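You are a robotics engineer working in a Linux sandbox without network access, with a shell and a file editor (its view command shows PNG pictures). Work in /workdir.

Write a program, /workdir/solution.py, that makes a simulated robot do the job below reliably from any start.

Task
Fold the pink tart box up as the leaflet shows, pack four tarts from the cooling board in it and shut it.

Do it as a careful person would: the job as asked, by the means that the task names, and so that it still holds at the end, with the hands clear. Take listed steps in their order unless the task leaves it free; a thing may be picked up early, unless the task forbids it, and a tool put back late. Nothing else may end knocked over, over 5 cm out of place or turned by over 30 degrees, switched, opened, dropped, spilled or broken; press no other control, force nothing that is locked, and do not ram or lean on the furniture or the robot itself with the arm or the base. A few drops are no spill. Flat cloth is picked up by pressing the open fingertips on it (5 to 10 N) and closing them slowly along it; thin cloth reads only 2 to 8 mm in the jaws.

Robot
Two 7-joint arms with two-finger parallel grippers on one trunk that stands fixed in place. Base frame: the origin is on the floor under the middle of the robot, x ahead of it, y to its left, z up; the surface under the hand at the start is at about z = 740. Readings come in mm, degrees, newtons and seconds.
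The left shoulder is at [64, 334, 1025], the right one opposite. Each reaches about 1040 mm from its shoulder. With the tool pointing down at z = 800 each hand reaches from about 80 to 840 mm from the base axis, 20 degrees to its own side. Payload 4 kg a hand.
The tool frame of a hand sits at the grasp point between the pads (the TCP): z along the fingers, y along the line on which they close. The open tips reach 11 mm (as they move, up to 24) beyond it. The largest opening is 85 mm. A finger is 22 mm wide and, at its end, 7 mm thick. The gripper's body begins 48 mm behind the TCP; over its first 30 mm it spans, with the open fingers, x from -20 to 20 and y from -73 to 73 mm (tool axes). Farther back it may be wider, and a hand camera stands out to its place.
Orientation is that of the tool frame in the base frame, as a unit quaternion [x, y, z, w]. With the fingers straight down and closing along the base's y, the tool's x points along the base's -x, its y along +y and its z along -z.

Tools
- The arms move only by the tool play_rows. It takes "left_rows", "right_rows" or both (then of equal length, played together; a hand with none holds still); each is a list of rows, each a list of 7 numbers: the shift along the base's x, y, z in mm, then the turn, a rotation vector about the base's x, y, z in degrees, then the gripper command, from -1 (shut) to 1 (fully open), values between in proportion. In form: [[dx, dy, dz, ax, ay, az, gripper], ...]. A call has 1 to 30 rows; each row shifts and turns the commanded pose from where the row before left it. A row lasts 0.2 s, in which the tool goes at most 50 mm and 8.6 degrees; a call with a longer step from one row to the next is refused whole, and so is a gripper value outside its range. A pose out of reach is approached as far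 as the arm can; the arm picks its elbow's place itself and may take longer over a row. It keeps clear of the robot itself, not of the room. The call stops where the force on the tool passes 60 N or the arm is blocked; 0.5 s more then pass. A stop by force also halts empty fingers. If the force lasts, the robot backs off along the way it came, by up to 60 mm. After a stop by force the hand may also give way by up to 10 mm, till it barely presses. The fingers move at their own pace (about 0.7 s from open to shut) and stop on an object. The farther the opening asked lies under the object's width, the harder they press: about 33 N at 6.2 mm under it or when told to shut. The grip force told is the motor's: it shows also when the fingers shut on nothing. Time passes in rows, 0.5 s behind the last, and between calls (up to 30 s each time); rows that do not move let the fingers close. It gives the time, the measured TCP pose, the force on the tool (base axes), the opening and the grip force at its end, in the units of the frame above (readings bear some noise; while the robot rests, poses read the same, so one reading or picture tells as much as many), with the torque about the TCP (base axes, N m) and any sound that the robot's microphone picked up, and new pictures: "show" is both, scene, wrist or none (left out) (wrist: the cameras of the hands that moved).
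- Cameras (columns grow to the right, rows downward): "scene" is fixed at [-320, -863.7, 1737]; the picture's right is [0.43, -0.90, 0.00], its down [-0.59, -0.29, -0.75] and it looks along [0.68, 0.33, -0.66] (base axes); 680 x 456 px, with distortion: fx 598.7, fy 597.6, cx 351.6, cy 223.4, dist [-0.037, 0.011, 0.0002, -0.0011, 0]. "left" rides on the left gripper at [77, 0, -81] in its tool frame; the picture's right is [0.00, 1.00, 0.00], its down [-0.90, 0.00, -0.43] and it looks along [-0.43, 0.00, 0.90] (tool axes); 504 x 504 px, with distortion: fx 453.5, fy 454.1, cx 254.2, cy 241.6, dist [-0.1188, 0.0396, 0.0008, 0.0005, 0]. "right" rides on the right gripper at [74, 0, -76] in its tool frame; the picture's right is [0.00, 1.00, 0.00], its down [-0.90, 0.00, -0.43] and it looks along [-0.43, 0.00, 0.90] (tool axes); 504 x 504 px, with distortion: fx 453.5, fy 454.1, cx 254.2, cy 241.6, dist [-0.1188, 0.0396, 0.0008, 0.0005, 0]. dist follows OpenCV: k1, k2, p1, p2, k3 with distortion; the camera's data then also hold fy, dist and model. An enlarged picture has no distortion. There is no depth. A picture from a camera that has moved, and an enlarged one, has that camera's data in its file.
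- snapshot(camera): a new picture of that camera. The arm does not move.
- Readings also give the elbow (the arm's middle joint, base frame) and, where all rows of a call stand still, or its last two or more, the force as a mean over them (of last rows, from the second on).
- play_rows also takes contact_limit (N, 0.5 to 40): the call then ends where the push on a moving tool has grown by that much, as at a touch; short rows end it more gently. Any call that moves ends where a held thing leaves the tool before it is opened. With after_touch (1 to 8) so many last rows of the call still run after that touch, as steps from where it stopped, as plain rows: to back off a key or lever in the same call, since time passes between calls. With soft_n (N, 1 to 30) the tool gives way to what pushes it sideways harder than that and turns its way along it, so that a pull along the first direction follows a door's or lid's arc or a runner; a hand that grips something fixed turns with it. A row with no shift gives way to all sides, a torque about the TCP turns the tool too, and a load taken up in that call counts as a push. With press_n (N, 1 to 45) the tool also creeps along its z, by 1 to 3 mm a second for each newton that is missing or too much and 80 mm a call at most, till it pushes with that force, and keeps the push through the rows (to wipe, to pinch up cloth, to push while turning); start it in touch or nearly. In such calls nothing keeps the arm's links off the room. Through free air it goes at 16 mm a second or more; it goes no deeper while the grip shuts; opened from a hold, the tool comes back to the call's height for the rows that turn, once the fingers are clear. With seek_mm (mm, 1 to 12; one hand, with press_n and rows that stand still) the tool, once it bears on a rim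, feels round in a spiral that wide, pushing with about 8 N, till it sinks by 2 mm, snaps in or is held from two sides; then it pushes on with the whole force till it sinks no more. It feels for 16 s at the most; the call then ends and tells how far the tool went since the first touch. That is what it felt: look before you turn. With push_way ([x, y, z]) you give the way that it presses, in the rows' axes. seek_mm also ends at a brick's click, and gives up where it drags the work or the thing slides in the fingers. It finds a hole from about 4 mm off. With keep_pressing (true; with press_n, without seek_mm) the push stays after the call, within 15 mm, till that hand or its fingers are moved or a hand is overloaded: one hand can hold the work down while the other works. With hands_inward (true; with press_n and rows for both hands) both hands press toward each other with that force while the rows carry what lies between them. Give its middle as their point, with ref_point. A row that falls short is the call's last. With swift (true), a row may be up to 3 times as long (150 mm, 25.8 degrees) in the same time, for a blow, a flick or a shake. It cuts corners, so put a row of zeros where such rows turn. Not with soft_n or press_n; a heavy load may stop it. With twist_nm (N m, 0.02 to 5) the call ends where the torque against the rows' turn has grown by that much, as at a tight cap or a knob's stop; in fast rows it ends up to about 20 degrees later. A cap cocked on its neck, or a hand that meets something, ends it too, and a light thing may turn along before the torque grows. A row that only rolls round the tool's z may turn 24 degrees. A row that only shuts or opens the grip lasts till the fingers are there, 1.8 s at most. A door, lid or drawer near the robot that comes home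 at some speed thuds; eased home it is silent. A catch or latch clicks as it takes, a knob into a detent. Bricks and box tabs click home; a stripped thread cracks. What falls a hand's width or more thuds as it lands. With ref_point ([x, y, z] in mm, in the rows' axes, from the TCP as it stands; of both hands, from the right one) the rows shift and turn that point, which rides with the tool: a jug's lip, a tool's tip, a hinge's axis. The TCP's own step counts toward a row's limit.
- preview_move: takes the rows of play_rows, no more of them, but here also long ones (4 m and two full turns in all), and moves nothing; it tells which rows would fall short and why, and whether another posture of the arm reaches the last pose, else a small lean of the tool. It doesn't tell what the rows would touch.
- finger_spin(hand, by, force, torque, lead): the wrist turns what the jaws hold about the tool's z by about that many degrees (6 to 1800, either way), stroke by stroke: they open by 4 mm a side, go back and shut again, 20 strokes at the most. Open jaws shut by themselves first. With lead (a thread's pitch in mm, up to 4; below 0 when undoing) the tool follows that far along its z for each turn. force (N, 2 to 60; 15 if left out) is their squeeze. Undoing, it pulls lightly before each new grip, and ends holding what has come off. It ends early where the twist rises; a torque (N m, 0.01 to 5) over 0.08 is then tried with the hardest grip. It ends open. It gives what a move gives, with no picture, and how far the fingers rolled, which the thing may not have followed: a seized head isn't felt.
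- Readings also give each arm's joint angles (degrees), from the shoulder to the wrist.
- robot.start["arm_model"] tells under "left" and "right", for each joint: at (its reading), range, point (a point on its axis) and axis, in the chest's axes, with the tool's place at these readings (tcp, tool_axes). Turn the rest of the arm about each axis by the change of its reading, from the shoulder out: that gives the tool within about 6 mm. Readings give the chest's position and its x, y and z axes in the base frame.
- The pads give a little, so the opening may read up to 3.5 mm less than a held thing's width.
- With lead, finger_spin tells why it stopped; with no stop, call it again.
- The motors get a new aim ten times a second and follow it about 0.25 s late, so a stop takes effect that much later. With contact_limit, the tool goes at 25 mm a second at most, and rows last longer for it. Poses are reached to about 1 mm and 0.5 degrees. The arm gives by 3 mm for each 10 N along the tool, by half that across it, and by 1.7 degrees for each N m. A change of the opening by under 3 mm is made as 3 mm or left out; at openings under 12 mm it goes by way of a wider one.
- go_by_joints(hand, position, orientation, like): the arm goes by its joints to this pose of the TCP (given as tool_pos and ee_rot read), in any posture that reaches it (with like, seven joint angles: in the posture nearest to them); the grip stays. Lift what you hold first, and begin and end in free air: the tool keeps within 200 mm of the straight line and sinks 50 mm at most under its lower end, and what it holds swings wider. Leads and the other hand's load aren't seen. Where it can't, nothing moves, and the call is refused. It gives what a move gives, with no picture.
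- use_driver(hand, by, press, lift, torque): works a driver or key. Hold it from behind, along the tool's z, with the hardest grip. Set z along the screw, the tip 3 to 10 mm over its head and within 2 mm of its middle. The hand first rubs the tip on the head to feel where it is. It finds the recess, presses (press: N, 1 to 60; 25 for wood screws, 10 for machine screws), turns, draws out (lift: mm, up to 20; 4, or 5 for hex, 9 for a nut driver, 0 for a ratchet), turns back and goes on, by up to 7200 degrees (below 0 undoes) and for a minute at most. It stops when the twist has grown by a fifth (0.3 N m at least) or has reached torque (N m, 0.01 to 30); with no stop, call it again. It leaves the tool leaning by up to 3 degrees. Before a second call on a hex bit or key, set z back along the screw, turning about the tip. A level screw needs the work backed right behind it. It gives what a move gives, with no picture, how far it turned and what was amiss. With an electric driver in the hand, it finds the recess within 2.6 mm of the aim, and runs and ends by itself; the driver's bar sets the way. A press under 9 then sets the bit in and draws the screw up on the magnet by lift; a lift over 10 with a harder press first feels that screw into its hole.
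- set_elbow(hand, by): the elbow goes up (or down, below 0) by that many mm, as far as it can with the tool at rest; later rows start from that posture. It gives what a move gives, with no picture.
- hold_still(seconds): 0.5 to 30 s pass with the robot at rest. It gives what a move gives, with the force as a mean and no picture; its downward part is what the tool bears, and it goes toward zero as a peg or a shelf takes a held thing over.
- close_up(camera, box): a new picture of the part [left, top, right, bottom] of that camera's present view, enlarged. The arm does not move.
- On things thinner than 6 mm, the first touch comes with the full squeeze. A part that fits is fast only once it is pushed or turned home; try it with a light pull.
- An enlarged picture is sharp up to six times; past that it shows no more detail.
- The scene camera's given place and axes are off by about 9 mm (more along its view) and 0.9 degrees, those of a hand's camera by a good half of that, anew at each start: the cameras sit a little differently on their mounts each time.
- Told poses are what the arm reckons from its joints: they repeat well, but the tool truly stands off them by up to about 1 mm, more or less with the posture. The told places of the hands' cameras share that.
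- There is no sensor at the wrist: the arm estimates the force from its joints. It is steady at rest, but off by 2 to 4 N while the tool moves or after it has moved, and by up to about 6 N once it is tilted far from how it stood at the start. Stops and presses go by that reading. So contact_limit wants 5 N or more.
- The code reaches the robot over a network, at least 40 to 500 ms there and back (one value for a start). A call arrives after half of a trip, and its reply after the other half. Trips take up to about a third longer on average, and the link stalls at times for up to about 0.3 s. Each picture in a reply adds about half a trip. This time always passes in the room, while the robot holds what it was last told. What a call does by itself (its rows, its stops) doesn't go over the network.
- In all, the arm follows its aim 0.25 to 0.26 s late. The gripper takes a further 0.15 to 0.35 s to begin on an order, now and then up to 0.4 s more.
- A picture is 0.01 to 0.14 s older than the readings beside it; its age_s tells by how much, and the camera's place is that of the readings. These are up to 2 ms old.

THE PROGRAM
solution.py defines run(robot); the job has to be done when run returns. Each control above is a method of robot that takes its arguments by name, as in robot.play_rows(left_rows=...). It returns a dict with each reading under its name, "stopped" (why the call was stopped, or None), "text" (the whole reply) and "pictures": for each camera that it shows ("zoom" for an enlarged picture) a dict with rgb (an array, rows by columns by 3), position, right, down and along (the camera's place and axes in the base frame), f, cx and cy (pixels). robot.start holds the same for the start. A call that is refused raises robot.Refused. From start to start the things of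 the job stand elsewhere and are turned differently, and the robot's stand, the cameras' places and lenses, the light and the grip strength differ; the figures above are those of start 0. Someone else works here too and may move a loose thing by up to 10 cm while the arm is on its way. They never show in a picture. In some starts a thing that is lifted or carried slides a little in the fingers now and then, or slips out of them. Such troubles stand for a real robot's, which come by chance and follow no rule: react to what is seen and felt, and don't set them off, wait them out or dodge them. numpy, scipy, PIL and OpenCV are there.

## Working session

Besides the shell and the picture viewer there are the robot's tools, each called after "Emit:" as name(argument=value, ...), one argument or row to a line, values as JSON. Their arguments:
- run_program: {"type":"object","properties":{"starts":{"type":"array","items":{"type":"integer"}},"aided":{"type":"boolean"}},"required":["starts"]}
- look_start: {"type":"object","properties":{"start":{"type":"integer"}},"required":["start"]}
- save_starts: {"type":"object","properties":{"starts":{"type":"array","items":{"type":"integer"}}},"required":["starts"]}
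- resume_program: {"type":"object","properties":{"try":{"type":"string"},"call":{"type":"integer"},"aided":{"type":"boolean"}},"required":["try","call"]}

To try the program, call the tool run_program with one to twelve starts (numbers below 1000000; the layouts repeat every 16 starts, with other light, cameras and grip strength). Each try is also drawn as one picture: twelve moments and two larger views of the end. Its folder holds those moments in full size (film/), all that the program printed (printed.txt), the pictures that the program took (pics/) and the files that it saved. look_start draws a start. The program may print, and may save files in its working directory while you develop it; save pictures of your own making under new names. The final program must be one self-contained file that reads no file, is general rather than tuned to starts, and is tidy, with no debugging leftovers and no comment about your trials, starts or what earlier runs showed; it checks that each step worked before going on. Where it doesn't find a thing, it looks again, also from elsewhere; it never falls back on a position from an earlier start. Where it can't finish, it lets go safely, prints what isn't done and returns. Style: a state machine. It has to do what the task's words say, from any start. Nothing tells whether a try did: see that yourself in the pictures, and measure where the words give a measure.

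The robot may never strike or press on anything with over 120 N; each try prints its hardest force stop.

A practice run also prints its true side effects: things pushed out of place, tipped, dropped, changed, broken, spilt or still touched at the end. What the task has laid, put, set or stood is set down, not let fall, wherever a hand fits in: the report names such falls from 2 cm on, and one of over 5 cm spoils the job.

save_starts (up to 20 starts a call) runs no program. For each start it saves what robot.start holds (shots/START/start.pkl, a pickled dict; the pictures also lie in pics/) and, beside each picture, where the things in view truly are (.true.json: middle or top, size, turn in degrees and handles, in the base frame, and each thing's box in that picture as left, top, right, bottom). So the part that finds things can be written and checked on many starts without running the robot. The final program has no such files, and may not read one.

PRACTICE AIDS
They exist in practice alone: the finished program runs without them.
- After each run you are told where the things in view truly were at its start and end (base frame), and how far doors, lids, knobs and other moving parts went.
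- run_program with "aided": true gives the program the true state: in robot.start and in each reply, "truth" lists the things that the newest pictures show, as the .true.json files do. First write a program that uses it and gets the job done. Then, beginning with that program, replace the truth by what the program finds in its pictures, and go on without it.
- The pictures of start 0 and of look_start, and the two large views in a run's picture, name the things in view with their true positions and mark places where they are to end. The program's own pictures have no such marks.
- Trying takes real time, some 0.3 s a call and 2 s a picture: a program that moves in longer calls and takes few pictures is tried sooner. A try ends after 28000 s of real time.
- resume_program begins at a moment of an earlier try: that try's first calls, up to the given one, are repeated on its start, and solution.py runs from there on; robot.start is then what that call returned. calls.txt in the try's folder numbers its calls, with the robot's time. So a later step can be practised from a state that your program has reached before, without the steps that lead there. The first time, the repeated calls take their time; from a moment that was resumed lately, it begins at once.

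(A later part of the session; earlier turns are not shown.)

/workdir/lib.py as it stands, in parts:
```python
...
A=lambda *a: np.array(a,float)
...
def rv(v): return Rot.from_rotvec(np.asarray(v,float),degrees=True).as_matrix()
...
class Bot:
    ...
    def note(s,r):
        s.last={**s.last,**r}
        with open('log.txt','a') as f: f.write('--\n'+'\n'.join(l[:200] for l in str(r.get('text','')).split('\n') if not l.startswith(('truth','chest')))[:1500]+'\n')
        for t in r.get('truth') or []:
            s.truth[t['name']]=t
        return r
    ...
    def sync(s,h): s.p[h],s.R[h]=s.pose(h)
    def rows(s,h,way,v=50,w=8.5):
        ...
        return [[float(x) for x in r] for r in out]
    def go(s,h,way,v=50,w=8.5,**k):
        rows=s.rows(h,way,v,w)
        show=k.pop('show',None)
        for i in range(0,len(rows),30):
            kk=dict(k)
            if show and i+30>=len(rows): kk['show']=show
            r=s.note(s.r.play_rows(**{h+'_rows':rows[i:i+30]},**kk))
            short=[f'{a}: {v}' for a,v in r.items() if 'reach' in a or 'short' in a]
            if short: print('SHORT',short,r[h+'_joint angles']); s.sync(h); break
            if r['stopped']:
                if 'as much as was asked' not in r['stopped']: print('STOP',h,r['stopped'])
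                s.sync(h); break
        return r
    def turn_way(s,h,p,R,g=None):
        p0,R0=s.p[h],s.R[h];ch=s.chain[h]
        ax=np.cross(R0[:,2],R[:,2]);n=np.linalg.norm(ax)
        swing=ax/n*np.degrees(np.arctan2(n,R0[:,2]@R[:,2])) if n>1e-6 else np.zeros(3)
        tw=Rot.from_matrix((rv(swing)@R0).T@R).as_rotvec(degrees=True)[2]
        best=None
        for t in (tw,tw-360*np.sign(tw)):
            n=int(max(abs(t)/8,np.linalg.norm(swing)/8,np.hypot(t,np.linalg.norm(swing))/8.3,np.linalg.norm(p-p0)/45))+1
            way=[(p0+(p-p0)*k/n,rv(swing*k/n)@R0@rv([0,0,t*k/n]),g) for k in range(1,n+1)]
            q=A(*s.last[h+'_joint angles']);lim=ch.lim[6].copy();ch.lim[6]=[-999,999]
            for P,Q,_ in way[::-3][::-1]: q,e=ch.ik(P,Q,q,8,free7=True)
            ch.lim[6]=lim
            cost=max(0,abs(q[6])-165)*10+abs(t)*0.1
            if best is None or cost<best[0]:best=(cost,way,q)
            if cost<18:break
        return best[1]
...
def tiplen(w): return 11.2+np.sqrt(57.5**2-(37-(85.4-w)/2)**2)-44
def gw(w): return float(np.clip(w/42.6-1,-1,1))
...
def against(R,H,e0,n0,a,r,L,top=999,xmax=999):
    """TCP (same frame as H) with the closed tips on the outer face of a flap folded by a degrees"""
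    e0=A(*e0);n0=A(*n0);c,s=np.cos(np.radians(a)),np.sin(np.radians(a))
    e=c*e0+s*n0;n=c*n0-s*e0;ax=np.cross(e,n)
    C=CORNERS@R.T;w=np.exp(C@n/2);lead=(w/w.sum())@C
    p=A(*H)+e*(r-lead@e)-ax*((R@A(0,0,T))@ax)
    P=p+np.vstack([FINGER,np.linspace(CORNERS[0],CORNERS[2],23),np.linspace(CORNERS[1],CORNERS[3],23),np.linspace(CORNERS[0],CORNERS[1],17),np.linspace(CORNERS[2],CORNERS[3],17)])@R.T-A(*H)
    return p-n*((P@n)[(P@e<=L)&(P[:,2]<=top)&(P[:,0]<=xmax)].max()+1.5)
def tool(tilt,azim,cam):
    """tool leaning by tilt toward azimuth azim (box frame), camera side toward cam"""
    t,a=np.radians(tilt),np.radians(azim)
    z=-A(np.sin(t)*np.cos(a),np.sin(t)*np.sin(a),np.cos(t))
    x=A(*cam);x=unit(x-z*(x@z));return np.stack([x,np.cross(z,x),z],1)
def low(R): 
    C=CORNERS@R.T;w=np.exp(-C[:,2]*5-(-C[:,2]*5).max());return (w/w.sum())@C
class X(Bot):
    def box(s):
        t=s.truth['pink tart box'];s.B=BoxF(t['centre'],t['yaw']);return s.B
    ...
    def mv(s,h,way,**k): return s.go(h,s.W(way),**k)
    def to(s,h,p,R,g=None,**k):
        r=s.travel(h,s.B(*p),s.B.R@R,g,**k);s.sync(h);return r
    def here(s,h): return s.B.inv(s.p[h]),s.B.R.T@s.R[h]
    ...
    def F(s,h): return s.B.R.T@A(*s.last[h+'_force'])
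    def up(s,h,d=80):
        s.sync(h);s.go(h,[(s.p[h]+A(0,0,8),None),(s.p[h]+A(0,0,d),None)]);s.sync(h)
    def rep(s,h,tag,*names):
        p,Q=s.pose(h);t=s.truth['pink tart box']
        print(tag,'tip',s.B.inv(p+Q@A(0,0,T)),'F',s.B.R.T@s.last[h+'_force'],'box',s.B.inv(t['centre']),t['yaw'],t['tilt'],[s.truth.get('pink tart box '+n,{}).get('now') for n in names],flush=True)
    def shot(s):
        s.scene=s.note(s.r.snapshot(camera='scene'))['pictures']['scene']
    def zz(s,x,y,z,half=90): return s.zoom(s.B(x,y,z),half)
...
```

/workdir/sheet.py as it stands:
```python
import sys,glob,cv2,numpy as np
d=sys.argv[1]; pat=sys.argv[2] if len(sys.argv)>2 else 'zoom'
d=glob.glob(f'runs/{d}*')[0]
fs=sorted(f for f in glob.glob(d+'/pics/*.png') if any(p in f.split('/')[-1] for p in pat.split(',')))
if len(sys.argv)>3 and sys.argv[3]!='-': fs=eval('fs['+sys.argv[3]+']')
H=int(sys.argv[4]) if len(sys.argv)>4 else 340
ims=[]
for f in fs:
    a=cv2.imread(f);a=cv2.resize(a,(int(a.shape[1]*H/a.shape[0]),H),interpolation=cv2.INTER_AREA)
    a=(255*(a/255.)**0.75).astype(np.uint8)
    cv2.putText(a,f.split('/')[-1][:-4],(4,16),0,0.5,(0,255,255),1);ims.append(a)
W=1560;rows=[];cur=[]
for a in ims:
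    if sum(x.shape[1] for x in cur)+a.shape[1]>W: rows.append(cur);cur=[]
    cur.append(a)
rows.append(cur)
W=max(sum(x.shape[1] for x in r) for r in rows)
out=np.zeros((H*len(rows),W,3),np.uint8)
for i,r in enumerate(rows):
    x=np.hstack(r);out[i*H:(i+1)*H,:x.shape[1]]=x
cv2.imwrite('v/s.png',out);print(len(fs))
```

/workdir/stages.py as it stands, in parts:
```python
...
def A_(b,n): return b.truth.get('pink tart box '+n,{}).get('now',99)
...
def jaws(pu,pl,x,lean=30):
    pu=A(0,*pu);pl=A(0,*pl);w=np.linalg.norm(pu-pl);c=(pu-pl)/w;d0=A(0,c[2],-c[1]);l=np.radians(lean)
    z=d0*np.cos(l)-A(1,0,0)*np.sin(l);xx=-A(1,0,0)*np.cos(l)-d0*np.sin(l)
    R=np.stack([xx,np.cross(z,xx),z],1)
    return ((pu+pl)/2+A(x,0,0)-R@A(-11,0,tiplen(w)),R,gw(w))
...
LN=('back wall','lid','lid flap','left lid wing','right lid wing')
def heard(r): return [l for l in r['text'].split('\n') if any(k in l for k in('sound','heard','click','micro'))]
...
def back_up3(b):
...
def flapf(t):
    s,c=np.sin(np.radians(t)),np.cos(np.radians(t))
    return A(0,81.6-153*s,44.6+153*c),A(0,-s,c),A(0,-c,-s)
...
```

```bash
cd /workdir
cat >> stages.py <<'EOF'
def straddle(t,v,x=35,w=38,depth=17,lean=35):
    H,e,n=flapf(t);top=H-1.5*n
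    pl=top+e*v+n*depth;pu=top+e*(v-np.sqrt(w*w-depth*depth))
    return jaws(pu[1:],pl[1:],x,lean)
def close5(b):
    b.box();b.mv('right',[((-100,60,260),None)])
    h='left';p,R,_=jaws((-60,29),(-96,29),44,55)
    b.mv(h,[((190,0,130),None)])
    b.to(h,p-R[:,2]*60,R,gw(36));b.mv(h,[(p,R),(None,None,-1),S]);b.rep(h,'pinch',*LN);print(b.last['left_width'])
    b.box();h='right';R=tool(20,90,(-1,0,0));X0=-35
    a0=35
    at1=lambda a:against(R,(X0,81.6,1.5),(0,1,0),(0,0,1),a,178,198)
    at2=lambda a:against(R,(X0,81.6,44.6),(0,0,1),(0,-1,0),a,np.interp(a,[0,60],[135,105]),155)
    b.to(h,at1(a0)+A(0,20,110),R,-1);b.mv(h,[(at1(a0)+A(0,20,0),R)])
    b.mv(h,[(at1(a),R) for a in np.linspace(a0,90,12)],v=20);b.rep(h,90,*LN)
    a0=0
    for a1 in(35,50,63):
        b.mv(h,[(at2(a),R) for a in np.linspace(a0,a1,5)],v=15);b.rep(h,a1,*LN);a0=a1
        assert abs(b.F(h)[2])<9
    b.zz(0,0,60,100)
    h='left'
    b.mv(h,[(None,None,gw(30)),S,S,(p-b.here(h)[1][:,2]*80,None)]);b.rep(h,'free',*LN)
    p,Q,g=straddle(62,13)
    b.to(h,p-Q[:,2]*60,Q,g);b.mv(h,[(p-Q[:,2]*10,Q)]);b.mv(h,[(p,Q)],v=8);b.rep(h,'straddle',*LN)
    h='right';q=against(R,(X0+35,81.6,1.5),(0,1,0),(0,0,1),90,30,44)
    b.mv(h,[(at2(63)+A(0,25,40),R),(q+A(0,15,80),R),(q+A(0,15,0),R),(q,R)]);b.rep(h,'stop',*LN);b.zz(0,0,60,100)
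    h='left'
    b.mv(h,[straddle(62,4),straddle(66,-4),S],v=5);b.rep(h,'tuck',*LN)
    b.mv(h,[straddle(t,-4) for t in (70,74,78,81)]+[S],v=6);b.rep(h,'in',*LN);b.zz(0,0,60,100)
    p,Q,g=straddle(81,10)
    b.mv(h,[(p,Q),S],v=5);b.rep(h,'back',*LN)
    b.mv(h,[(p+A(30,-20,50),Q,-1),S,S]);b.rep(h,'off',*LN);b.zz(0,0,40,70)
    Q=tool(35,0,(0,0,1));p=A(0,-55,46)-low(Q)
    b.to(h,p+A(0,0,50),Q,-1)
    for dz in(10,3,-1):
        r=b.mv(h,[(p+A(0,0,dz),Q),S,S],v=8);b.rep(h,dz,*LN);print(heard(r))
    b.note(b.r.hold_still(seconds=5));b.rep(h,'held',*LN)
    b.mv(h,[(p+A(0,0,20),Q),(p+A(180,0,100),Q)]);b.mv('right',[(q+A(0,25,0),R),(q+A(0,25,150),R)]);b.zz(0,0,40,70);b.rep(h,'up',*LN)
    b.note(b.r.hold_still(seconds=20));b.zz(0,0,40,70);b.rep(h,'later',*LN)
EOF
cat > solution.py <<'EOF'
import sys
sys.path.insert(0,'/workdir')
from stages import *
def run(robot):
    b=X(robot);b.shot();b.box();b.up('right',130);b.mv('left',[((170,150,130),None)]);back_up3(b);close5(b)
EOF
sed -n '168,182p' runs/034*/calls.txt
```

```text
168 309.3 s play_rows
169 312.4 s play_rows
170 313.7 s play_rows
171 314.9 s play_rows
172 316.1 s play_rows
173 317.3 s play_rows
174 318.5 s play_rows
175 321.1 s hold_still
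176 323.2 s play_rows
177 324.4 s play_rows
178 325.8 s play_rows
179 326.6 s play_rows
180 329.2 s play_rows
181 330.2 s play_rows
182 332.0 s play_rows
```

Emit:
resume_program(
  try="034_start4",
  call=177,
  aided=true,
)

```text
start 4: the program ran to its end; ended at 427 s after 50 calls; force stops 0; side effects: none; picture: runs/038_start4/film.png
truly, at the start (base frame, mm): pink tart box middle [597.0, -400.0, 741.0], turned 146.0 degrees; tart middle [779.0, -252.0, 759.0], turned -81.0 degrees; pink tart box inside top [596.0, -401.0, 743.0], turned 146.0 degrees; tart middle [815.0, -327.0, 759.0], turned -44.0 degrees; tart middle [743.0, -177.0, 759.0], turned -118.0 degrees; tart middle [707.0, -102.0, 759.0], turned -155.0 degrees; pink tart box lid middle [484.0, -566.0, 741.0], turned to 0.0 degrees (shut 90.0, open 0.0); pink tart box left lid wing middle [556.0, -618.0, 741.0], turned to 0.0 degrees (shut 90.0, open 0.0); pink tart box lid flap middle [431.0, -643.0, 741.0], turned to 0.0 degrees (shut 90.0, open 0.0); pink tart box right lid wing middle [409.0, -519.0, 741.0], turned to 0.0 degrees (shut 90.0, open 0.0); pink tart box back wall middle [539.0, -485.0, 741.0], turned to -0.0 degrees (shut 90.0, open 0.0); pink tart box left back ear middle [621.0, -540.0, 741.0], turned to 0.0 degrees (shut 90.0, open 0.0); pink tart box right back ear middle [459.0, -430.0, 741.0], turned to 0.0 degrees (shut 90.0, open 0.0); crate end middle [287.0, -731.0, 810.0], turned -135.0 degrees; tart box leaflet middle [754.0, -706.0, 873.0], turned -119.0 degrees; pink tart box left side middle [679.0, -455.0, 741.0], turned to 0.0 degrees (shut 90.0, open 0.0)
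truly, at the end (base frame, mm): pink tart box middle [508.0, -281.0, 741.0], turned 129.0 degrees; tart middle [779.0, -252.0, 759.0], turned -81.0 degrees; pink tart box inside top [507.0, -283.0, 743.0], turned 129.0 degrees; tart middle [815.0, -327.0, 759.0], turned -44.0 degrees; tart middle [743.0, -177.0, 759.0], turned -118.0 degrees; tart middle [707.0, -102.0, 759.0], turned -155.0 degrees; pink tart box lid flap middle [465.0, -316.0, 935.0], turned to 31.6 degrees (shut 90.0, open 0.0); pink tart box lid middle [440.0, -337.0, 850.0], turned to 52.7 degrees (shut 90.0, open 0.0); pink tart box right lid wing middle [408.0, -271.0, 848.0], turned to 95.8 degrees (shut 90.0, open 0.0); pink tart box left lid wing middle [497.0, -381.0, 848.0], turned to 95.0 degrees (shut 90.0, open 0.0); pink tart box back wall middle [434.0, -341.0, 759.0], turned to 52.4 degrees (shut 90.0, open 0.0); pink tart box right back ear middle [413.0, -291.0, 763.0], turned to 86.0 degrees (shut 90.0, open 0.0); pink tart box right side middle [460.0, -222.0, 763.0], turned to 88.9 degrees (shut 90.0, open 0.0); pink tart box left back ear middle [479.0, -373.0, 763.0], turned to 86.0 degrees (shut 90.0, open 0.0); pink tart box right front ear middle [538.0, -194.0, 764.0], turned to 89.5 degrees (shut 90.0, open 0.0); pink tart box wall top middle [569.0, -232.0, 785.0], turned to 81.6 degrees (shut 90.0, open 0.0)
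truly, parts that move: pink tart box lid turns from 90 (shut) to 0 (open) degrees: 0 at the start, -1.6 to 87.8 on the way, 52.7 at the end; pink tart box left lid wing turns from 90 (shut) to 0 (open) degrees: 0 at the start, 0 to 161.8 on the way, 95 at the end; pink tart box lid flap turns from 90 (shut) to 0 (open) degrees: 0 at the start, 0 to 115.9 on the way, 31.6 at the end; pink tart box right lid wing turns from 90 (shut) to 0 (open) degrees: 0 at the start, 0 to 161 on the way, 95.8 at the end; pink tart box back wall turns from 90 (shut) to 0 (open) degrees: -0 at the start, -0.2 to 90.6 on the way, 52.4 at the end; pink tart box left back ear turns from 90 (shut) to 0 (open) degrees: 0 at the start, 0 to 90 on the way, 86 at the end; pink tart box right back ear turns from 90 (shut) to 0 (open) degrees: 0 at the start, 0 to 90 on the way, 86 at the end; pink tart box left side turns from 90 (shut) to 0 (open) degrees: 0 at the start, 0 to 90.2 on the way, 88.9 at the end
]
60 tip [ 67.8 124.8  10.9] F [  4.5   6.5 -11.2] box [-2.7 -3.   7. ] 132.0 4 [19.8, -1.6, 65.1, 95.1, 95.9]
94 tip [ 72.5 111.5  33.1] F [ 9.5 15.4 -8.2] box [-1.6 -9.3 15. ] 130.0 10 [22.5, -1.6, 65.1, 95.1, 95.9]
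peak tip [62.2 90.5 37.6] F [-1.4 -0.1 -1.4] box [-4.5 -9.4  1. ] 131.0 0 [83.0, 2.7, 65.1, 95.0, 95.8]
rest tip [230.5  59.9 114.7] F [-1.4 -1.1 -1.1] box [-4.5 -9.4  1. ] 131.0 0 [32.4, -0.9, 65.1, 95.0, 95.8]
pinch tip [ 36.8 -78.5  37.3] F [-0.9  0.  -2.4] box [0.7 0.8 2. ] 131.0 0 [32.1, -0.9, 65.0, 95.0, 95.8]
9.6
90 tip [-34.8  90.6 176.5] F [-1.9  1.4  1.5] box [-0.7 -0.8  2. ] 131.0 0 [32.1, 8.0, 65.3, 95.0, 95.8]
35 tip [-34.3  23.  139.6] F [-2.3  1.   1.7] box [-0.7 -0.8  2. ] 131.0 0 [32.1, 32.4, 65.1, 95.0, 95.8]
50 tip [-34.5   6.  114.7] F [-2.8  1.   2.7] box [-0.7 -0.8  2. ] 131.0 0 [32.1, 47.5, 65.1, 95.0, 95.8]
63 tip [-34.6  -7.3  93.7] F [-1.5  2.   4.3] box [-1.3 -1.5  1. ] 131.0 0 [32.1, 60.6, 65.1, 95.0, 98.4]
free tip [102.1 -78.3  83.5] F [-0.5 -2.2 -2.2] box [-3.6  0.5  1. ] 135.0 0 [90.6, 61.1, 65.1, 95.0, 95.9]
straddle tip [ 25.4 -52.7 114.8] F [-0.7 -1.4 -2. ] box [-2.7 -1.6  1. ] 135.0 0 [90.6, 60.5, 65.1, 95.0, 95.9]
stop tip [ 0.4 91.2 28.6] F [-3.8 -0.8  2.1] box [-1.9 -3.7  2. ] 134.0 0 [90.6, 60.2, 65.1, 95.0, 95.9]
tuck tip [ 26.3 -43.6  97.6] F [-0.8 -4.5 -1.6] box [-1.4 -0.1  1. ] 135.0 0 [90.1, 65.8, 90.4, 95.0, 95.8]
in tip [ 24.7 -51.9  70.6] F [ 0.7 -4.1  7.4] box [-2.2  0.6  1. ] 135.0 0 [90.5, 76.3, 93.0, 95.0, 95.8]
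STOP left stopped in row 4 (left hand): the held thing left the tool; the commanded pose is now the measured one
back tip [ 25.1 -59.7  70.7] F [-1.2 -1.7 -1.3] box [-2.3 -7.3  1. ] 134.0 0 [89.9, 76.9, 92.1, 95.0, 95.8]
off tip [ 55.8 -86.1 115.4] F [ 0.3 -2.  -1.7] box [ 22.  -31.1   1. ] 132.0 0 [85.2, 69.8, 65.6, 95.0, 95.8]
10 tip [ -8.6 -54.1  63.8] F [-1.4 -0.9  0.9] box [-15.4  -2.5   1. ] 130.0 0 [90.4, 84.3, 49.2, 95.0, 95.8]
[]
3 tip [ -8.7 -54.4  59. ] F [ 0.5 -1.9  3.8] box [-16.1  -3.3   1. ] 130.0 0 [90.6, 86.2, 33.0, 95.0, 95.8]
[]
-1 tip [ -8.7 -54.7  56.6] F [ 0.9 -2.1  5.9] box [-16.1  -3.3   1. ] 130.0 0 [90.4, 87.4, 18.2, 95.0, 95.8]
[]
held tip [ -8.7 -54.6  55.6] F [ 0.1 -2.1  5.1] box [-16.1  -3.3   1. ] 130.0 0 [90.4, 87.8, 11.4, 95.0, 95.8]
up tip [170.5 -54.4 152.9] F [-0.7 -1.8 -2.3] box [-15.4 -23.8   1. ] 129.0 0 [52.4, 52.7, 31.6, 95.0, 95.8]
later tip [170.5 -54.5 153. ] F [-0.7 -1.9 -2.2] box [-15.4 -23.8   1. ] 129.0 0 [52.4, 52.7, 31.6, 95.0, 95.8]
```

```bash
cd /workdir && head -12 runs/038*/printed.txt; python3 sheet.py 038 zoom -6: 345
```

```text
hold right [ 3.6  5.1 27.1] [ 1.9  2.9 25.8]
under tip [ 67.6 109.1 -27.2] F [-0.4 -1.8 -1.4] box [0. 0. 1.] 132.0 0 [0.1, -0.1, 65.1, 95.1, 95.9]
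30 tip [ 68.3 126.9  -8.8] F [ 2.5 -2.7 -7.2] box [-0.7 -0.7  1. ] 132.0 0 [14.5, -0.6, 65.1, 95.1, 95.9]
60 tip [ 67.8 124.8  10.9] F [  4.5   6.5 -11.2] box [-2.7 -3.   7. ] 132.0 4 [19.8, -1.6, 65.1, 95.1, 95.9]
94 tip [ 72.5 111.5  33.1] F [ 9.5 15.4 -8.2] box [-1.6 -9.3 15. ] 130.0 10 [22.5, -1.6, 65.1, 95.1, 95.9]
peak tip [62.2 90.5 37.6] F [-1.4 -0.1 -1.4] box [-4.5 -9.4  1. ] 131.0 0 [83.0, 2.7, 65.1, 95.0, 95.8]
rest tip [230.5  59.9 114.7] F [-1.4 -1.1 -1.1] box [-4.5 -9.4  1. ] 131.0 0 [32.4, -0.9, 65.1, 95.0, 95.8]
pinch tip [ 36.8 -78.5  37.3] F [-0.9  0.  -2.4] box [0.7 0.8 2. ] 131.0 0 [32.1, -0.9, 65.0, 95.0, 95.8]
9.6
90 tip [-34.8  90.6 176.5] F [-1.9  1.4  1.5] box [-0.7 -0.8  2. ] 131.0 0 [32.1, 8.0, 65.3, 95.0, 95.8]
35 tip [-34.3  23.  139.6] F [-2.3  1.   1.7] box [-0.7 -0.8  2. ] 131.0 0 [32.1, 32.4, 65.1, 95.0, 95.8]
50 tip [-34.5   6.  114.7] F [-2.8  1.   2.7] box [-0.7 -0.8  2. ] 131.0 0 [32.1, 47.5, 65.1, 95.0, 95.8]
6
```

View /workdir/v/s.png

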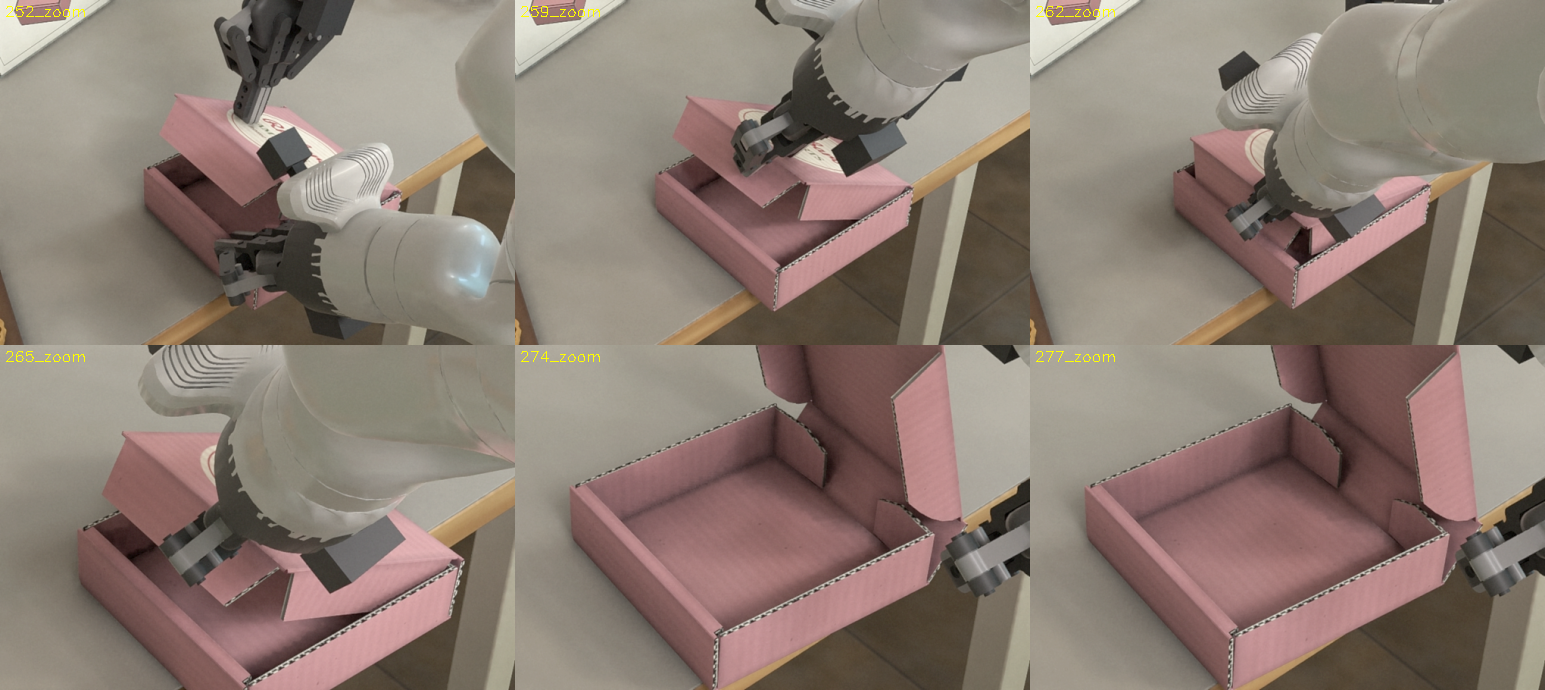

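```bash
cd /workdir && python3 - <<'EOF'
s=open('lib.py').read()
old=s[s.index("    def go(s,h,way"):s.index("    def turn_way")]
new='''    def go(s,h,way,v=50,w=8.5,**k):
        show=k.pop('show',None)
        steps=[]
        for q in way:
            p0,R0=s.p[h],s.R[h]
            for r in s.rows(h,[q],v,w):
                p0,R0=p0+A(*r[:3]),rv(r[3:6])@R0;steps.append((p0,R0,r[6],r))
        while steps:
            part,steps=steps[:30],steps[30:]
            kk=dict(k)
            if show and not steps: kk['show']=show
            r=s.note(s.r.play_rows(**{h+'_rows':[q[3] for q in part]},**kk))
            short=[f'{a}: {v}' for a,v in r.items() if 'reach' in a or 'short' in a]
            if short: print('SHORT',short,r[h+'_joint angles']); s.sync(h); break
            if r['stopped']:
                if 'as much as was asked' not in r['stopped']: print('STOP',h,r['stopped'][:70])
                s.sync(h)
                if 'left the tool' in r['stopped']:
                    i=int(r['stopped'].split('row ')[1].split()[0])-1
                    return s.go(h,[q[:3] for q in part[i:]+steps],v,w,**k)
                break
        return r
'''
s=s.replace(old,new);open('lib.py','w').write(s)
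EOF
cat >> stages.py <<'EOF'
def close6(b):
    b.box();B=b.B
    h='left';p=b.here(h)[0]
    b.mv(h,[(None,None,gw(24)),S,S,(p-b.here(h)[1][:,2]*80,None)]);b.rep(h,'free',*LN)
    R=tool(20,90,(-1,0,0));X0=-35
    at2=lambda a:against(R,(X0,81.6,44.6),(0,0,1),(0,-1,0),a,np.interp(a,[0,60],[135,105]),155)
    b.mv('right',[(at2(a),R) for a in(55,59,63)],v=10);b.rep('right','63',*LN)
    W=42;D=19
    p,Q,g=straddle(62,16,w=W,depth=D)
    b.to(h,p-Q[:,2]*60,Q,g);b.mv(h,[(p-Q[:,2]*10,Q)]);b.mv(h,[(p,Q)],v=8);b.rep(h,'straddle',*LN)
    h='right';K=tool(15,90,(0,1,0));q=A(0,84.5,28)-K@A(-11,0,tiplen(85))
    b.mv(h,[(at2(63)+A(0,25,40),R),(q+A(-35,25,80),R)]);b.to(h,q+A(0,20,70),K,1);b.mv(h,[(q+A(0,20,0),K)]);b.mv(h,[(q,K)],v=8);b.rep(h,'stop',*LN)
    h='left'
    b.mv(h,[straddle(t,v,w=W,depth=D) for t,v in((62,4),(65,-9))]+[S],v=5);b.rep(h,'tuck',*LN);b.zz(0,0,60,100)
    assert A_(b,'lid flap')>98
    b.mv(h,[straddle(t,-9,w=W,depth=D) for t in (70,74,78,81.5)]+[S],v=6);b.rep(h,'in',*LN);b.zz(0,0,60,100)
    def press(t,up):
        H,e,n=flapf(t);pu=H-1.5*n+e*(-9-np.sqrt(W*W-D*D));c,s=np.cos(np.radians(up)),np.sin(np.radians(up))
        return jaws(pu[1:],(pu+A(0,-c,s)*W)[1:],35,35)
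    b.mv(h,[press(81.5,-5),press(82,8),S],v=6,w=5);b.rep(h,'turned',*LN)
    for t in(86,90,92):
        r=b.mv(h,[press(t,8),S,S],v=6);b.rep(h,t,*LN);print(heard(r))
    b.note(b.r.hold_still(seconds=5));b.rep(h,'held',*LN)
    p=b.here(h)[0]
    b.mv(h,[(p+A(0,0,20),None),(p+A(180,0,100),None)]);b.rep(h,'L off',*LN);b.mv('right',[(q+A(0,25,0),K),(q+A(0,25,150),K)]);b.zz(0,0,40,70);b.rep(h,'up',*LN)
    b.note(b.r.hold_still(seconds=20));b.zz(0,0,40,70);b.rep(h,'later',*LN)
EOF
cat > solution.py <<'EOF'
import sys
sys.path.insert(0,'/workdir')
from stages import *
def run(robot):
    b=X(robot);b.shot();close6(b)
EOF
sed -n '192,208p' runs/038*/calls.txt
```

```text
192 347.8 s close_up
193 350.8 s play_rows
194 352.4 s play_rows
195 354.6 s play_rows
196 355.6 s play_rows
197 356.8 s play_rows
198 359.2 s play_rows
199 361.8 s play_rows
200 363.2 s play_rows
201 366.4 s play_rows
202 368.8 s play_rows
203 370.4 s play_rows
204 372.0 s play_rows
205 372.1 s close_up
206 374.2 s play_rows
207 377.7 s play_rows
208 379.2 s play_rows
```

Emit:
resume_program(
  try="038_start4",
  call=203,
  aided=true,
)

```text
start 4: the program crashed; ended at 390 s after 12 calls; force stops 0; side effects: tart box back is still touched; tart box lid is still touched; tart box flap is still touched; picture: runs/039_start4/film.png
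truly, at the start (base frame, mm): pink tart box middle [597.0, -400.0, 741.0], turned 146.0 degrees; tart middle [779.0, -252.0, 759.0], turned -81.0 degrees; pink tart box inside top [596.0, -401.0, 743.0], turned 146.0 degrees; tart middle [815.0, -327.0, 759.0], turned -44.0 degrees; tart middle [743.0, -177.0, 759.0], turned -118.0 degrees; tart middle [707.0, -102.0, 759.0], turned -155.0 degrees; pink tart box lid middle [484.0, -566.0, 741.0], turned to 0.0 degrees (shut 90.0, open 0.0); pink tart box left lid wing middle [556.0, -618.0, 741.0], turned to 0.0 degrees (shut 90.0, open 0.0); pink tart box lid flap middle [431.0, -643.0, 741.0], turned to 0.0 degrees (shut 90.0, open 0.0); pink tart box right lid wing middle [409.0, -519.0, 741.0], turned to 0.0 degrees (shut 90.0, open 0.0); pink tart box back wall middle [539.0, -485.0, 741.0], turned to -0.0 degrees (shut 90.0, open 0.0); pink tart box left back ear middle [621.0, -540.0, 741.0], turned to 0.0 degrees (shut 90.0, open 0.0); pink tart box right back ear middle [459.0, -430.0, 741.0], turned to 0.0 degrees (shut 90.0, open 0.0); crate end middle [287.0, -731.0, 810.0], turned -135.0 degrees; tart box leaflet middle [754.0, -706.0, 873.0], turned -119.0 degrees; pink tart box left side middle [679.0, -455.0, 741.0], turned to 0.0 degrees (shut 90.0, open 0.0)
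truly, at the end (base frame, mm): pink tart box middle [482.0, -287.0, 741.0], turned 132.0 degrees; tart middle [779.0, -252.0, 759.0], turned -81.0 degrees; pink tart box inside top [480.0, -288.0, 743.0], turned 132.0 degrees; tart middle [815.0, -327.0, 759.0], turned -44.0 degrees; tart middle [743.0, -177.0, 759.0], turned -118.0 degrees; tart middle [707.0, -102.0, 759.0], turned -155.0 degrees; pink tart box back wall middle [419.0, -343.0, 763.0], turned to 83.9 degrees (shut 90.0, open 0.0); pink tart box lid flap middle [525.0, -248.0, 832.0], turned to 97.5 degrees (shut 90.0, open 0.0); pink tart box right back ear middle [388.0, -300.0, 763.0], turned to 89.0 degrees (shut 90.0, open 0.0); pink tart box left back ear middle [458.0, -379.0, 763.0], turned to 89.0 degrees (shut 90.0, open 0.0); pink tart box right lid wing middle [429.0, -239.0, 803.0], turned to 95.8 degrees (shut 90.0, open 0.0); pink tart box lid middle [469.0, -298.0, 816.0], turned to 71.4 degrees (shut 90.0, open 0.0); pink tart box wall top middle [540.0, -234.0, 785.0], turned to 81.5 degrees (shut 90.0, open 0.0); pink tart box right front ear middle [506.0, -197.0, 764.0], turned to 89.5 degrees (shut 90.0, open 0.0); pink tart box inner wall middle [537.0, -237.0, 764.0], turned to 97.4 degrees (shut 90.0, open 0.0); pink tart box right side middle [430.0, -230.0, 763.0], turned to 88.6 degrees (shut 90.0, open 0.0)
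truly, parts that move: pink tart box lid turns from 90 (shut) to 0 (open) degrees: 0 at the start, -1.6 to 71.4 on the way, 71.4 at the end; pink tart box left lid wing turns from 90 (shut) to 0 (open) degrees: 0 at the start, 0 to 95.1 on the way, 95 at the end; pink tart box lid flap turns from 90 (shut) to 0 (open) degrees: 0 at the start, 0 to 97.5 on the way, 97.5 at the end; pink tart box right lid wing turns from 90 (shut) to 0 (open) degrees: 0 at the start, 0 to 95.9 on the way, 95.8 at the end; pink tart box back wall turns from 90 (shut) to 0 (open) degrees: -0 at the start, -0.1 to 90.6 on the way, 83.9 at the end; pink tart box left back ear turns from 90 (shut) to 0 (open) degrees: 0 at the start, 0 to 90 on the way, 89 at the end; pink tart box right back ear turns from 90 (shut) to 0 (open) degrees: 0 at the start, 0 to 89.8 on the way, 89 at the end; pink tart box left side turns from 90 (shut) to 0 (open) degrees: 0 at the start, 0 to 90.1 on the way, 88.6 at the end
free tip [102.1 -77.8  83.3] F [-1.7 -0.5 -2.5] box [-1.3 -1.5  1. ] 131.0 0 [90.6, 46.8, 65.1, 95.0, 95.8]
63 tip [-34.9  -8.5  93.1] F [-3.4  1.   1.2] box [-1.  -5.7  1. ] 132.0 0 [90.6, 60.0, 65.1, 95.0, 95.8]
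straddle tip [ 25.2 -53.5 112.9] F [-1.2  0.3 -1.9] box [-0.9 -7.2  1. ] 132.0 0 [90.4, 59.8, 66.2, 95.0, 95.8]
stop tip [ 1.1 91.8 12.2] F [-2.8  0.9  0.2] box [-1.  -5.7  1. ] 132.0 0 [90.4, 59.5, 66.8, 95.0, 95.8]
tuck tip [ 24.  -36.9  95.8] F [-0.7 -4.6  0.4] box [-2.2  0.6  1. ] 132.0 0 [83.9, 71.4, 97.1, 95.0, 95.8]
Traceback (most recent call last):
  File "solution.py", line 5, in run
    b=X(robot);b.shot();close6(b)
                        ~~~~~~^^^
  File "/workdir/stages.py", line 335, in close6
    assert A_(b,'lid flap')>98
           ^^^^^^^^^^^^^^^^^^^
AssertionError
```

```bash
cd /workdir && python3 sheet.py 039 zoom -4: 345
```

```text
1
```

View /workdir/v/s.png

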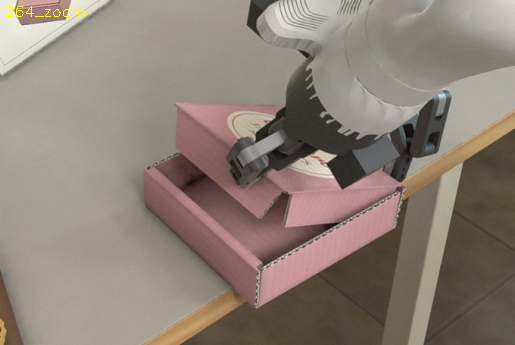

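```bash
cd /workdir && sed -i "s/    assert A_(b,'lid flap')>98/    pass/" stages.py
```

```text
(no output)
```

Emit:
resume_program(
  try="038_start4",
  call=203,
  aided=true,
)

```text
start 4: the program ran to its end; ended at 427 s after 24 calls; force stops 0; side effects: none; picture: runs/040_start4/film.png
truly, at the start (base frame, mm): pink tart box middle [597.0, -400.0, 741.0], turned 146.0 degrees; tart middle [779.0, -252.0, 759.0], turned -81.0 degrees; pink tart box inside top [596.0, -401.0, 743.0], turned 146.0 degrees; tart middle [815.0, -327.0, 759.0], turned -44.0 degrees; tart middle [743.0, -177.0, 759.0], turned -118.0 degrees; tart middle [707.0, -102.0, 759.0], turned -155.0 degrees; pink tart box lid middle [484.0, -566.0, 741.0], turned to 0.0 degrees (shut 90.0, open 0.0); pink tart box left lid wing middle [556.0, -618.0, 741.0], turned to 0.0 degrees (shut 90.0, open 0.0); pink tart box lid flap middle [431.0, -643.0, 741.0], turned to 0.0 degrees (shut 90.0, open 0.0); pink tart box right lid wing middle [409.0, -519.0, 741.0], turned to 0.0 degrees (shut 90.0, open 0.0); pink tart box back wall middle [539.0, -485.0, 741.0], turned to -0.0 degrees (shut 90.0, open 0.0); pink tart box left back ear middle [621.0, -540.0, 741.0], turned to 0.0 degrees (shut 90.0, open 0.0); pink tart box right back ear middle [459.0, -430.0, 741.0], turned to 0.0 degrees (shut 90.0, open 0.0); crate end middle [287.0, -731.0, 810.0], turned -135.0 degrees; tart box leaflet middle [754.0, -706.0, 873.0], turned -119.0 degrees; pink tart box left side middle [679.0, -455.0, 741.0], turned to 0.0 degrees (shut 90.0, open 0.0)
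truly, at the end (base frame, mm): pink tart box middle [483.0, -286.0, 741.0], turned 132.0 degrees; tart middle [779.0, -252.0, 759.0], turned -81.0 degrees; pink tart box inside top [482.0, -287.0, 743.0], turned 132.0 degrees; tart middle [815.0, -327.0, 759.0], turned -44.0 degrees; tart middle [743.0, -177.0, 759.0], turned -118.0 degrees; tart middle [707.0, -102.0, 759.0], turned -155.0 degrees; pink tart box back wall middle [421.0, -341.0, 763.0], turned to 87.2 degrees (shut 90.0, open 0.0); pink tart box right back ear middle [390.0, -299.0, 763.0], turned to 89.6 degrees (shut 90.0, open 0.0); pink tart box left back ear middle [459.0, -377.0, 763.0], turned to 89.6 degrees (shut 90.0, open 0.0); pink tart box lid middle [478.0, -291.0, 782.0], turned to 94.5 degrees (shut 90.0, open 0.0); pink tart box right lid wing middle [433.0, -237.0, 766.0], turned to 95.4 degrees (shut 90.0, open 0.0); pink tart box right side middle [432.0, -229.0, 763.0], turned to 89.5 degrees (shut 90.0, open 0.0); pink tart box left lid wing middle [526.0, -342.0, 766.0], turned to 94.6 degrees (shut 90.0, open 0.0); pink tart box left side middle [534.0, -344.0, 763.0], turned to 89.5 degrees (shut 90.0, open 0.0); pink tart box right front ear middle [509.0, -197.0, 763.0], turned to 89.5 degrees (shut 90.0, open 0.0); pink tart box wall top middle [542.0, -234.0, 785.0], turned to 81.5 degrees (shut 90.0, open 0.0)
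truly, parts that move: pink tart box lid turns from 90 (shut) to 0 (open) degrees: 0 at the start, 0 to 94.5 on the way, 94.5 at the end; pink tart box left lid wing turns from 90 (shut) to 0 (open) degrees: 0 at the start, 0 to 95 on the way, 94.6 at the end; pink tart box lid flap turns from 90 (shut) to 0 (open) degrees: 0 at the start, 0 to 103.2 on the way, 85.1 at the end; pink tart box right lid wing turns from 90 (shut) to 0 (open) degrees: 0 at the start, 0 to 95.8 on the way, 95.4 at the end; pink tart box back wall turns from 90 (shut) to 0 (open) degrees: -0 at the start, -0 to 90.6 on the way, 87.2 at the end; pink tart box left back ear turns from 90 (shut) to 0 (open) degrees: 0 at the start, 0 to 90 on the way, 89.6 at the end; pink tart box right back ear turns from 90 (shut) to 0 (open) degrees: 0 at the start, 0 to 89.8 on the way, 89.6 at the end; pink tart box left side turns from 90 (shut) to 0 (open) degrees: 0 at the start, 0 to 89.5 on the way, 89.5 at the end
free tip [102.1 -77.8  83.3] F [-1.7 -0.5 -2.5] box [-1.3 -1.5  1. ] 131.0 0 [90.6, 46.8, 65.1, 95.0, 95.8]
63 tip [-34.9  -8.5  93.1] F [-3.4  1.   1.2] box [-1.  -5.7  1. ] 132.0 0 [90.6, 60.0, 65.1, 95.0, 95.8]
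straddle tip [ 25.3 -54.9 113.3] F [-1.8  0.4 -3. ] box [-0.9 -7.2  1. ] 132.0 0 [90.6, 59.6, 65.1, 95.0, 95.8]
stop tip [ 0.1 92.1 12.7] F [-1.7  1.6  1.7] box [-0.9 -7.2  2. ] 132.0 0 [90.4, 59.4, 65.4, 95.0, 95.8]
tuck tip [ 25.4 -37.3  95.8] F [-2.1 -4.   0.3] box [-1.5  1.3  2. ] 132.0 0 [87.0, 68.4, 101.0, 95.0, 95.8]
in tip [ 25.1 -46.5  59.9] F [ 0.2 -4.2 -1.3] box [-0.8  0.7  1. ] 132.0 0 [86.2, 85.1, 103.2, 95.0, 95.4]
turned tip [ 25.8 -43.5  68.6] F [-0.5 -2.3 -1. ] box [-1.4 -0.1  1. ] 132.0 0 [86.3, 85.5, 90.0, 95.0, 95.4]
86 tip [ 25.8 -44.2  61.9] F [-1. -1.  0.] box [-2.1 -0.9  2. ] 132.0 0 [86.7, 88.8, 89.2, 95.0, 95.4]
[]
90 tip [ 25.4 -45.1  54. ] F [-1.8 -1.1  0.4] box [-2.1 -0.9  1. ] 132.0 0 [87.1, 92.6, 86.9, 95.0, 95.4]
[]
92 tip [ 25.  -45.2  50.8] F [-2.5 -1.2  0.4] box [-2.1 -0.9  1. ] 132.0 0 [87.2, 94.2, 85.4, 95.0, 95.4]
[]
held tip [ 25.  -45.2  50.7] F [-2.1 -1.  -0.3] box [-2.1 -0.9  1. ] 132.0 0 [87.2, 94.5, 85.1, 95.0, 95.4]
L off tip [205.9 -44.9 150.7] F [-0.9 -0.4 -1.6] box [-2.1 -0.9  1. ] 132.0 0 [87.2, 94.5, 85.1, 94.6, 95.4]
up tip [205.9 -45.4 149.9] F [-0.   0.3 -1.7] box [-2.1 -0.9  1. ] 132.0 0 [87.2, 94.5, 85.1, 94.6, 95.4]
later tip [205.8 -45.4 150. ] F [ 0.3  0.3 -1.8] box [-2.1 -0.9  1. ] 132.0 0 [87.2, 94.5, 85.1, 94.6, 95.4]
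```

```bash
cd /workdir && python3 sheet.py 040 zoom -4: 400
```

```text
4
```

View /workdir/v/s.png

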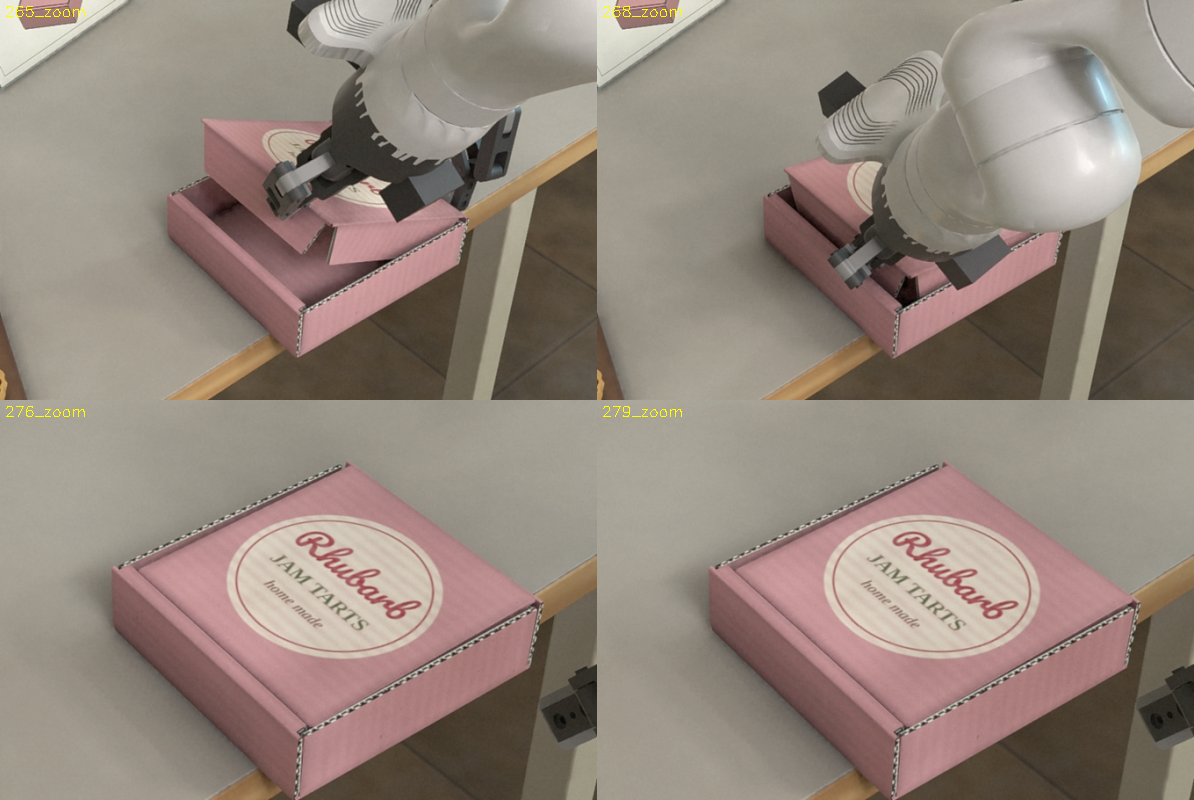

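```bash
cd /workdir
cp stages.py stages_proto.py; cp lib.py lib_proto.py
python3 - <<'EOF'
import json,pickle,glob,numpy as np
for s in range(16):
    th={}
    for f in sorted(glob.glob(f'/workdir/shots/{s}/pics/*.true.json')):
        t=json.load(open(f));L=t if isinstance(t,list) else t.get('things',t)
        for x in L:
            k=x['name']
            if k=='tart': k+=str(x['centre'])
            th[k]=x
    b=th['pink tart box']
    st=pickle.load(open(f'/workdir/shots/{s}/start.pkl','rb'))
    print(s,b['centre'],b['size'],b['yaw'],'cam',np.round(st['pictures']['scene']['position']),'L',np.round(st['left_tool_pos']),'R',np.round(st['right_tool_pos']))
    print('    ',[(k[:14],[int(v) for v in x['centre']],[int(v) for v in x['size']] if k[:5]!='tart[' else x['size'][0],int(x['yaw'])) if k[:5]!='tart[' else [int(v) for v in x['centre'][:2]] for k,x in th.items() if not k.startswith('pink') and 'centre' in x])
EOF
```

```text
0 [563.0, -427.0, 741.0] [153.0, 163.0, 3.0] 131.0 cam [-320. -864. 1737.] L [ 376.    4. 1024.] R [ 471. -414. 1019.]
     [[901, -257], [795, -129], [848, -193], [955, -320]]
1 [614.0, -383.0, 741.0] [153.0, 163.0, 3.0] 117.0 cam [ 878.  447. 1400.] L [457.  46. 995.] R [ 464. -445. 1024.]
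     [[832, -213], [912, -236], [752, -190], [992, -259], ('juice cup', [647, 180, 758], [54, 54, 36], -45)]
2 [645.0, 78.0, 741.0] [153.0, 163.0, 3.0] -175.0 cam [ 349. -693. 1774.] L [ 450.  304. 1077.] R [ 451.  -90. 1036.]
     [[762, 302], [679, 304], [596, 305], [845, 301]]
3 [595.0, -510.0, 741.0] [153.0, 163.0, 3.0] 122.0 cam [ 820.  210. 1464.] L [ 543.   -6. 1067.] R [ 466. -570.  974.]
     [[779, -236], [748, -159], [843, -389], [811, -312], ('crate end', [287, -731, 810], [6, 160, 125], -135)]
4 [597.0, -400.0, 741.0] [153.0, 163.0, 3.0] 146.0 cam [ 504.  416. 1391.] L [375. -31. 980.] R [ 487. -574.  991.]
     [[779, -252], [815, -327], [743, -177], [707, -102], ('crate end', [287, -731, 810], [6, 160, 125], -135), ('tart box leafl', [754, -706, 873], [420, 193, 265], -119)]
5 [600.0, -334.0, 741.0] [153.0, 163.0, 3.0] 124.0 cam [ 777.  174. 1585.] L [ 537.   79. 1011.] R [ 424. -340. 1070.]
     [[875, -315], [834, -242], [794, -170], [753, -98], ('juice strainer', [711, 187, 753], [57, 57, 26], -45), ('juice cup', [647, 251, 758], [54, 54, 36], -45), ('spindle cap', [771, 134, 748], [22, 22, 17], -45)]
6 [612.0, -343.0, 741.0] [153.0, 163.0, 3.0] 134.0 cam [ 907.  367. 1939.] L [ 375.   27. 1049.] R [ 474. -410. 1000.]
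     [[917, -282], [882, -207], [953, -357], [846, -132], ('crate end', [393, -696, 810], [6, 160, 125], -135)]
7 [636.0, -464.0, 741.0] [153.0, 163.0, 3.0] 134.0 cam [ 924.  382. 1853.] L [ 376.  -12. 1014.] R [ 512. -468. 1055.]
     [[897, -195], [733, -220], [815, -207], [651, -232]]
8 [576.0, -472.0, 741.0] [153.0, 163.0, 3.0] 136.0 cam [ 766.   97. 1549.] L [ 454.  -75. 1082.] R [ 465. -631. 1011.]
     [[826, -357], [881, -419], [772, -294], [717, -232], ('crate end', [260, -758, 810], [6, 160, 125], -135)]
9 [602.0, -534.0, 741.0] [153.0, 163.0, 3.0] 83.0 cam [ 745.  331. 1413.] L [376. -12. 990.] R [ 447. -605. 1062.]
     [[844, -305], [792, -147], [818, -226], [870, -383], ('crate end', [296, -793, 810], [6, 160, 125], -135)]
10 [564.0, -453.0, 741.0] [153.0, 163.0, 3.0] 141.0 cam [ 655.  226. 1484.] L [ 376.  -19. 1031.] R [ 381. -460. 1065.]
     [[765, -262], [719, -193], [674, -124], [811, -331], ('crate end', [287, -731, 810], [6, 160, 125], -135)]
11 [570.0, -336.0, 741.0] [153.0, 163.0, 3.0] 132.0 cam [ 643.  441. 1416.] L [ 377.   -7. 1030.] R [ 496. -475. 1036.]
     [[784, -108], [806, -188], [828, -268], [851, -348], ('tart box leafl', [709, -680, 873], [420, 193, 265], -137)]
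12 [617.0, -430.0, 741.0] [153.0, 163.0, 3.0] 94.0 cam [ 878.  658. 1630.] L [ 376.   -6. 1005.] R [ 494. -567. 1017.]
     [[976, -312], [791, -145], [852, -201], [914, -257], ('crate end', [366, -723, 810], [6, 160, 125], -135), ('cross divider', [339, -750, 781], [6, 160, 67], -135)]
13 [580.0, -447.0, 741.0] [153.0, 163.0, 3.0] 123.0 cam [1003.  521. 1603.] L [458.  43. 986.] R [ 428. -458. 1072.]
     [[775, -155], [848, -304], [812, -230], [739, -81], ('juice cup', [612, 216, 758], [54, 54, 36], -45), ('juice strainer', [675, 152, 753], [57, 57, 26], -45), ('spindle cap', [735, 99, 748], [22, 22, 17], -45)]
14 [633.0, -370.0, 741.0] [153.0, 163.0, 3.0] 139.0 cam [ 867.  284. 1532.] L [458.  42. 980.] R [ 474. -425. 1029.]
     [[720, -148], [936, -274], [792, -190], [864, -232], ('juice cup', [647, 251, 758], [54, 54, 36], -45), ('juice strainer', [711, 187, 753], [57, 57, 26], -45)]
15 [663.0, 34.0, 741.0] [153.0, 163.0, 3.0] -178.0 cam [ 446. -410. 1592.] L [ 464.  426. 1054.] R [ 374.  -44. 1023.]
     [[734, 330], [570, 358], [815, 316], [652, 344], ('spindle cap', [450, 590, 748], [22, 22, 17], 0), ('juice strainer', [370, 585, 753], [57, 57, 26], 0), ('cooling board', [692, 337, 745], [76, 320, 10], 80), ('press spindle', [370, 700, 782], [30, 30, 77], 0), ('spindle holder', [370, 700, 762], [44, 44, 45], 0)]
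```

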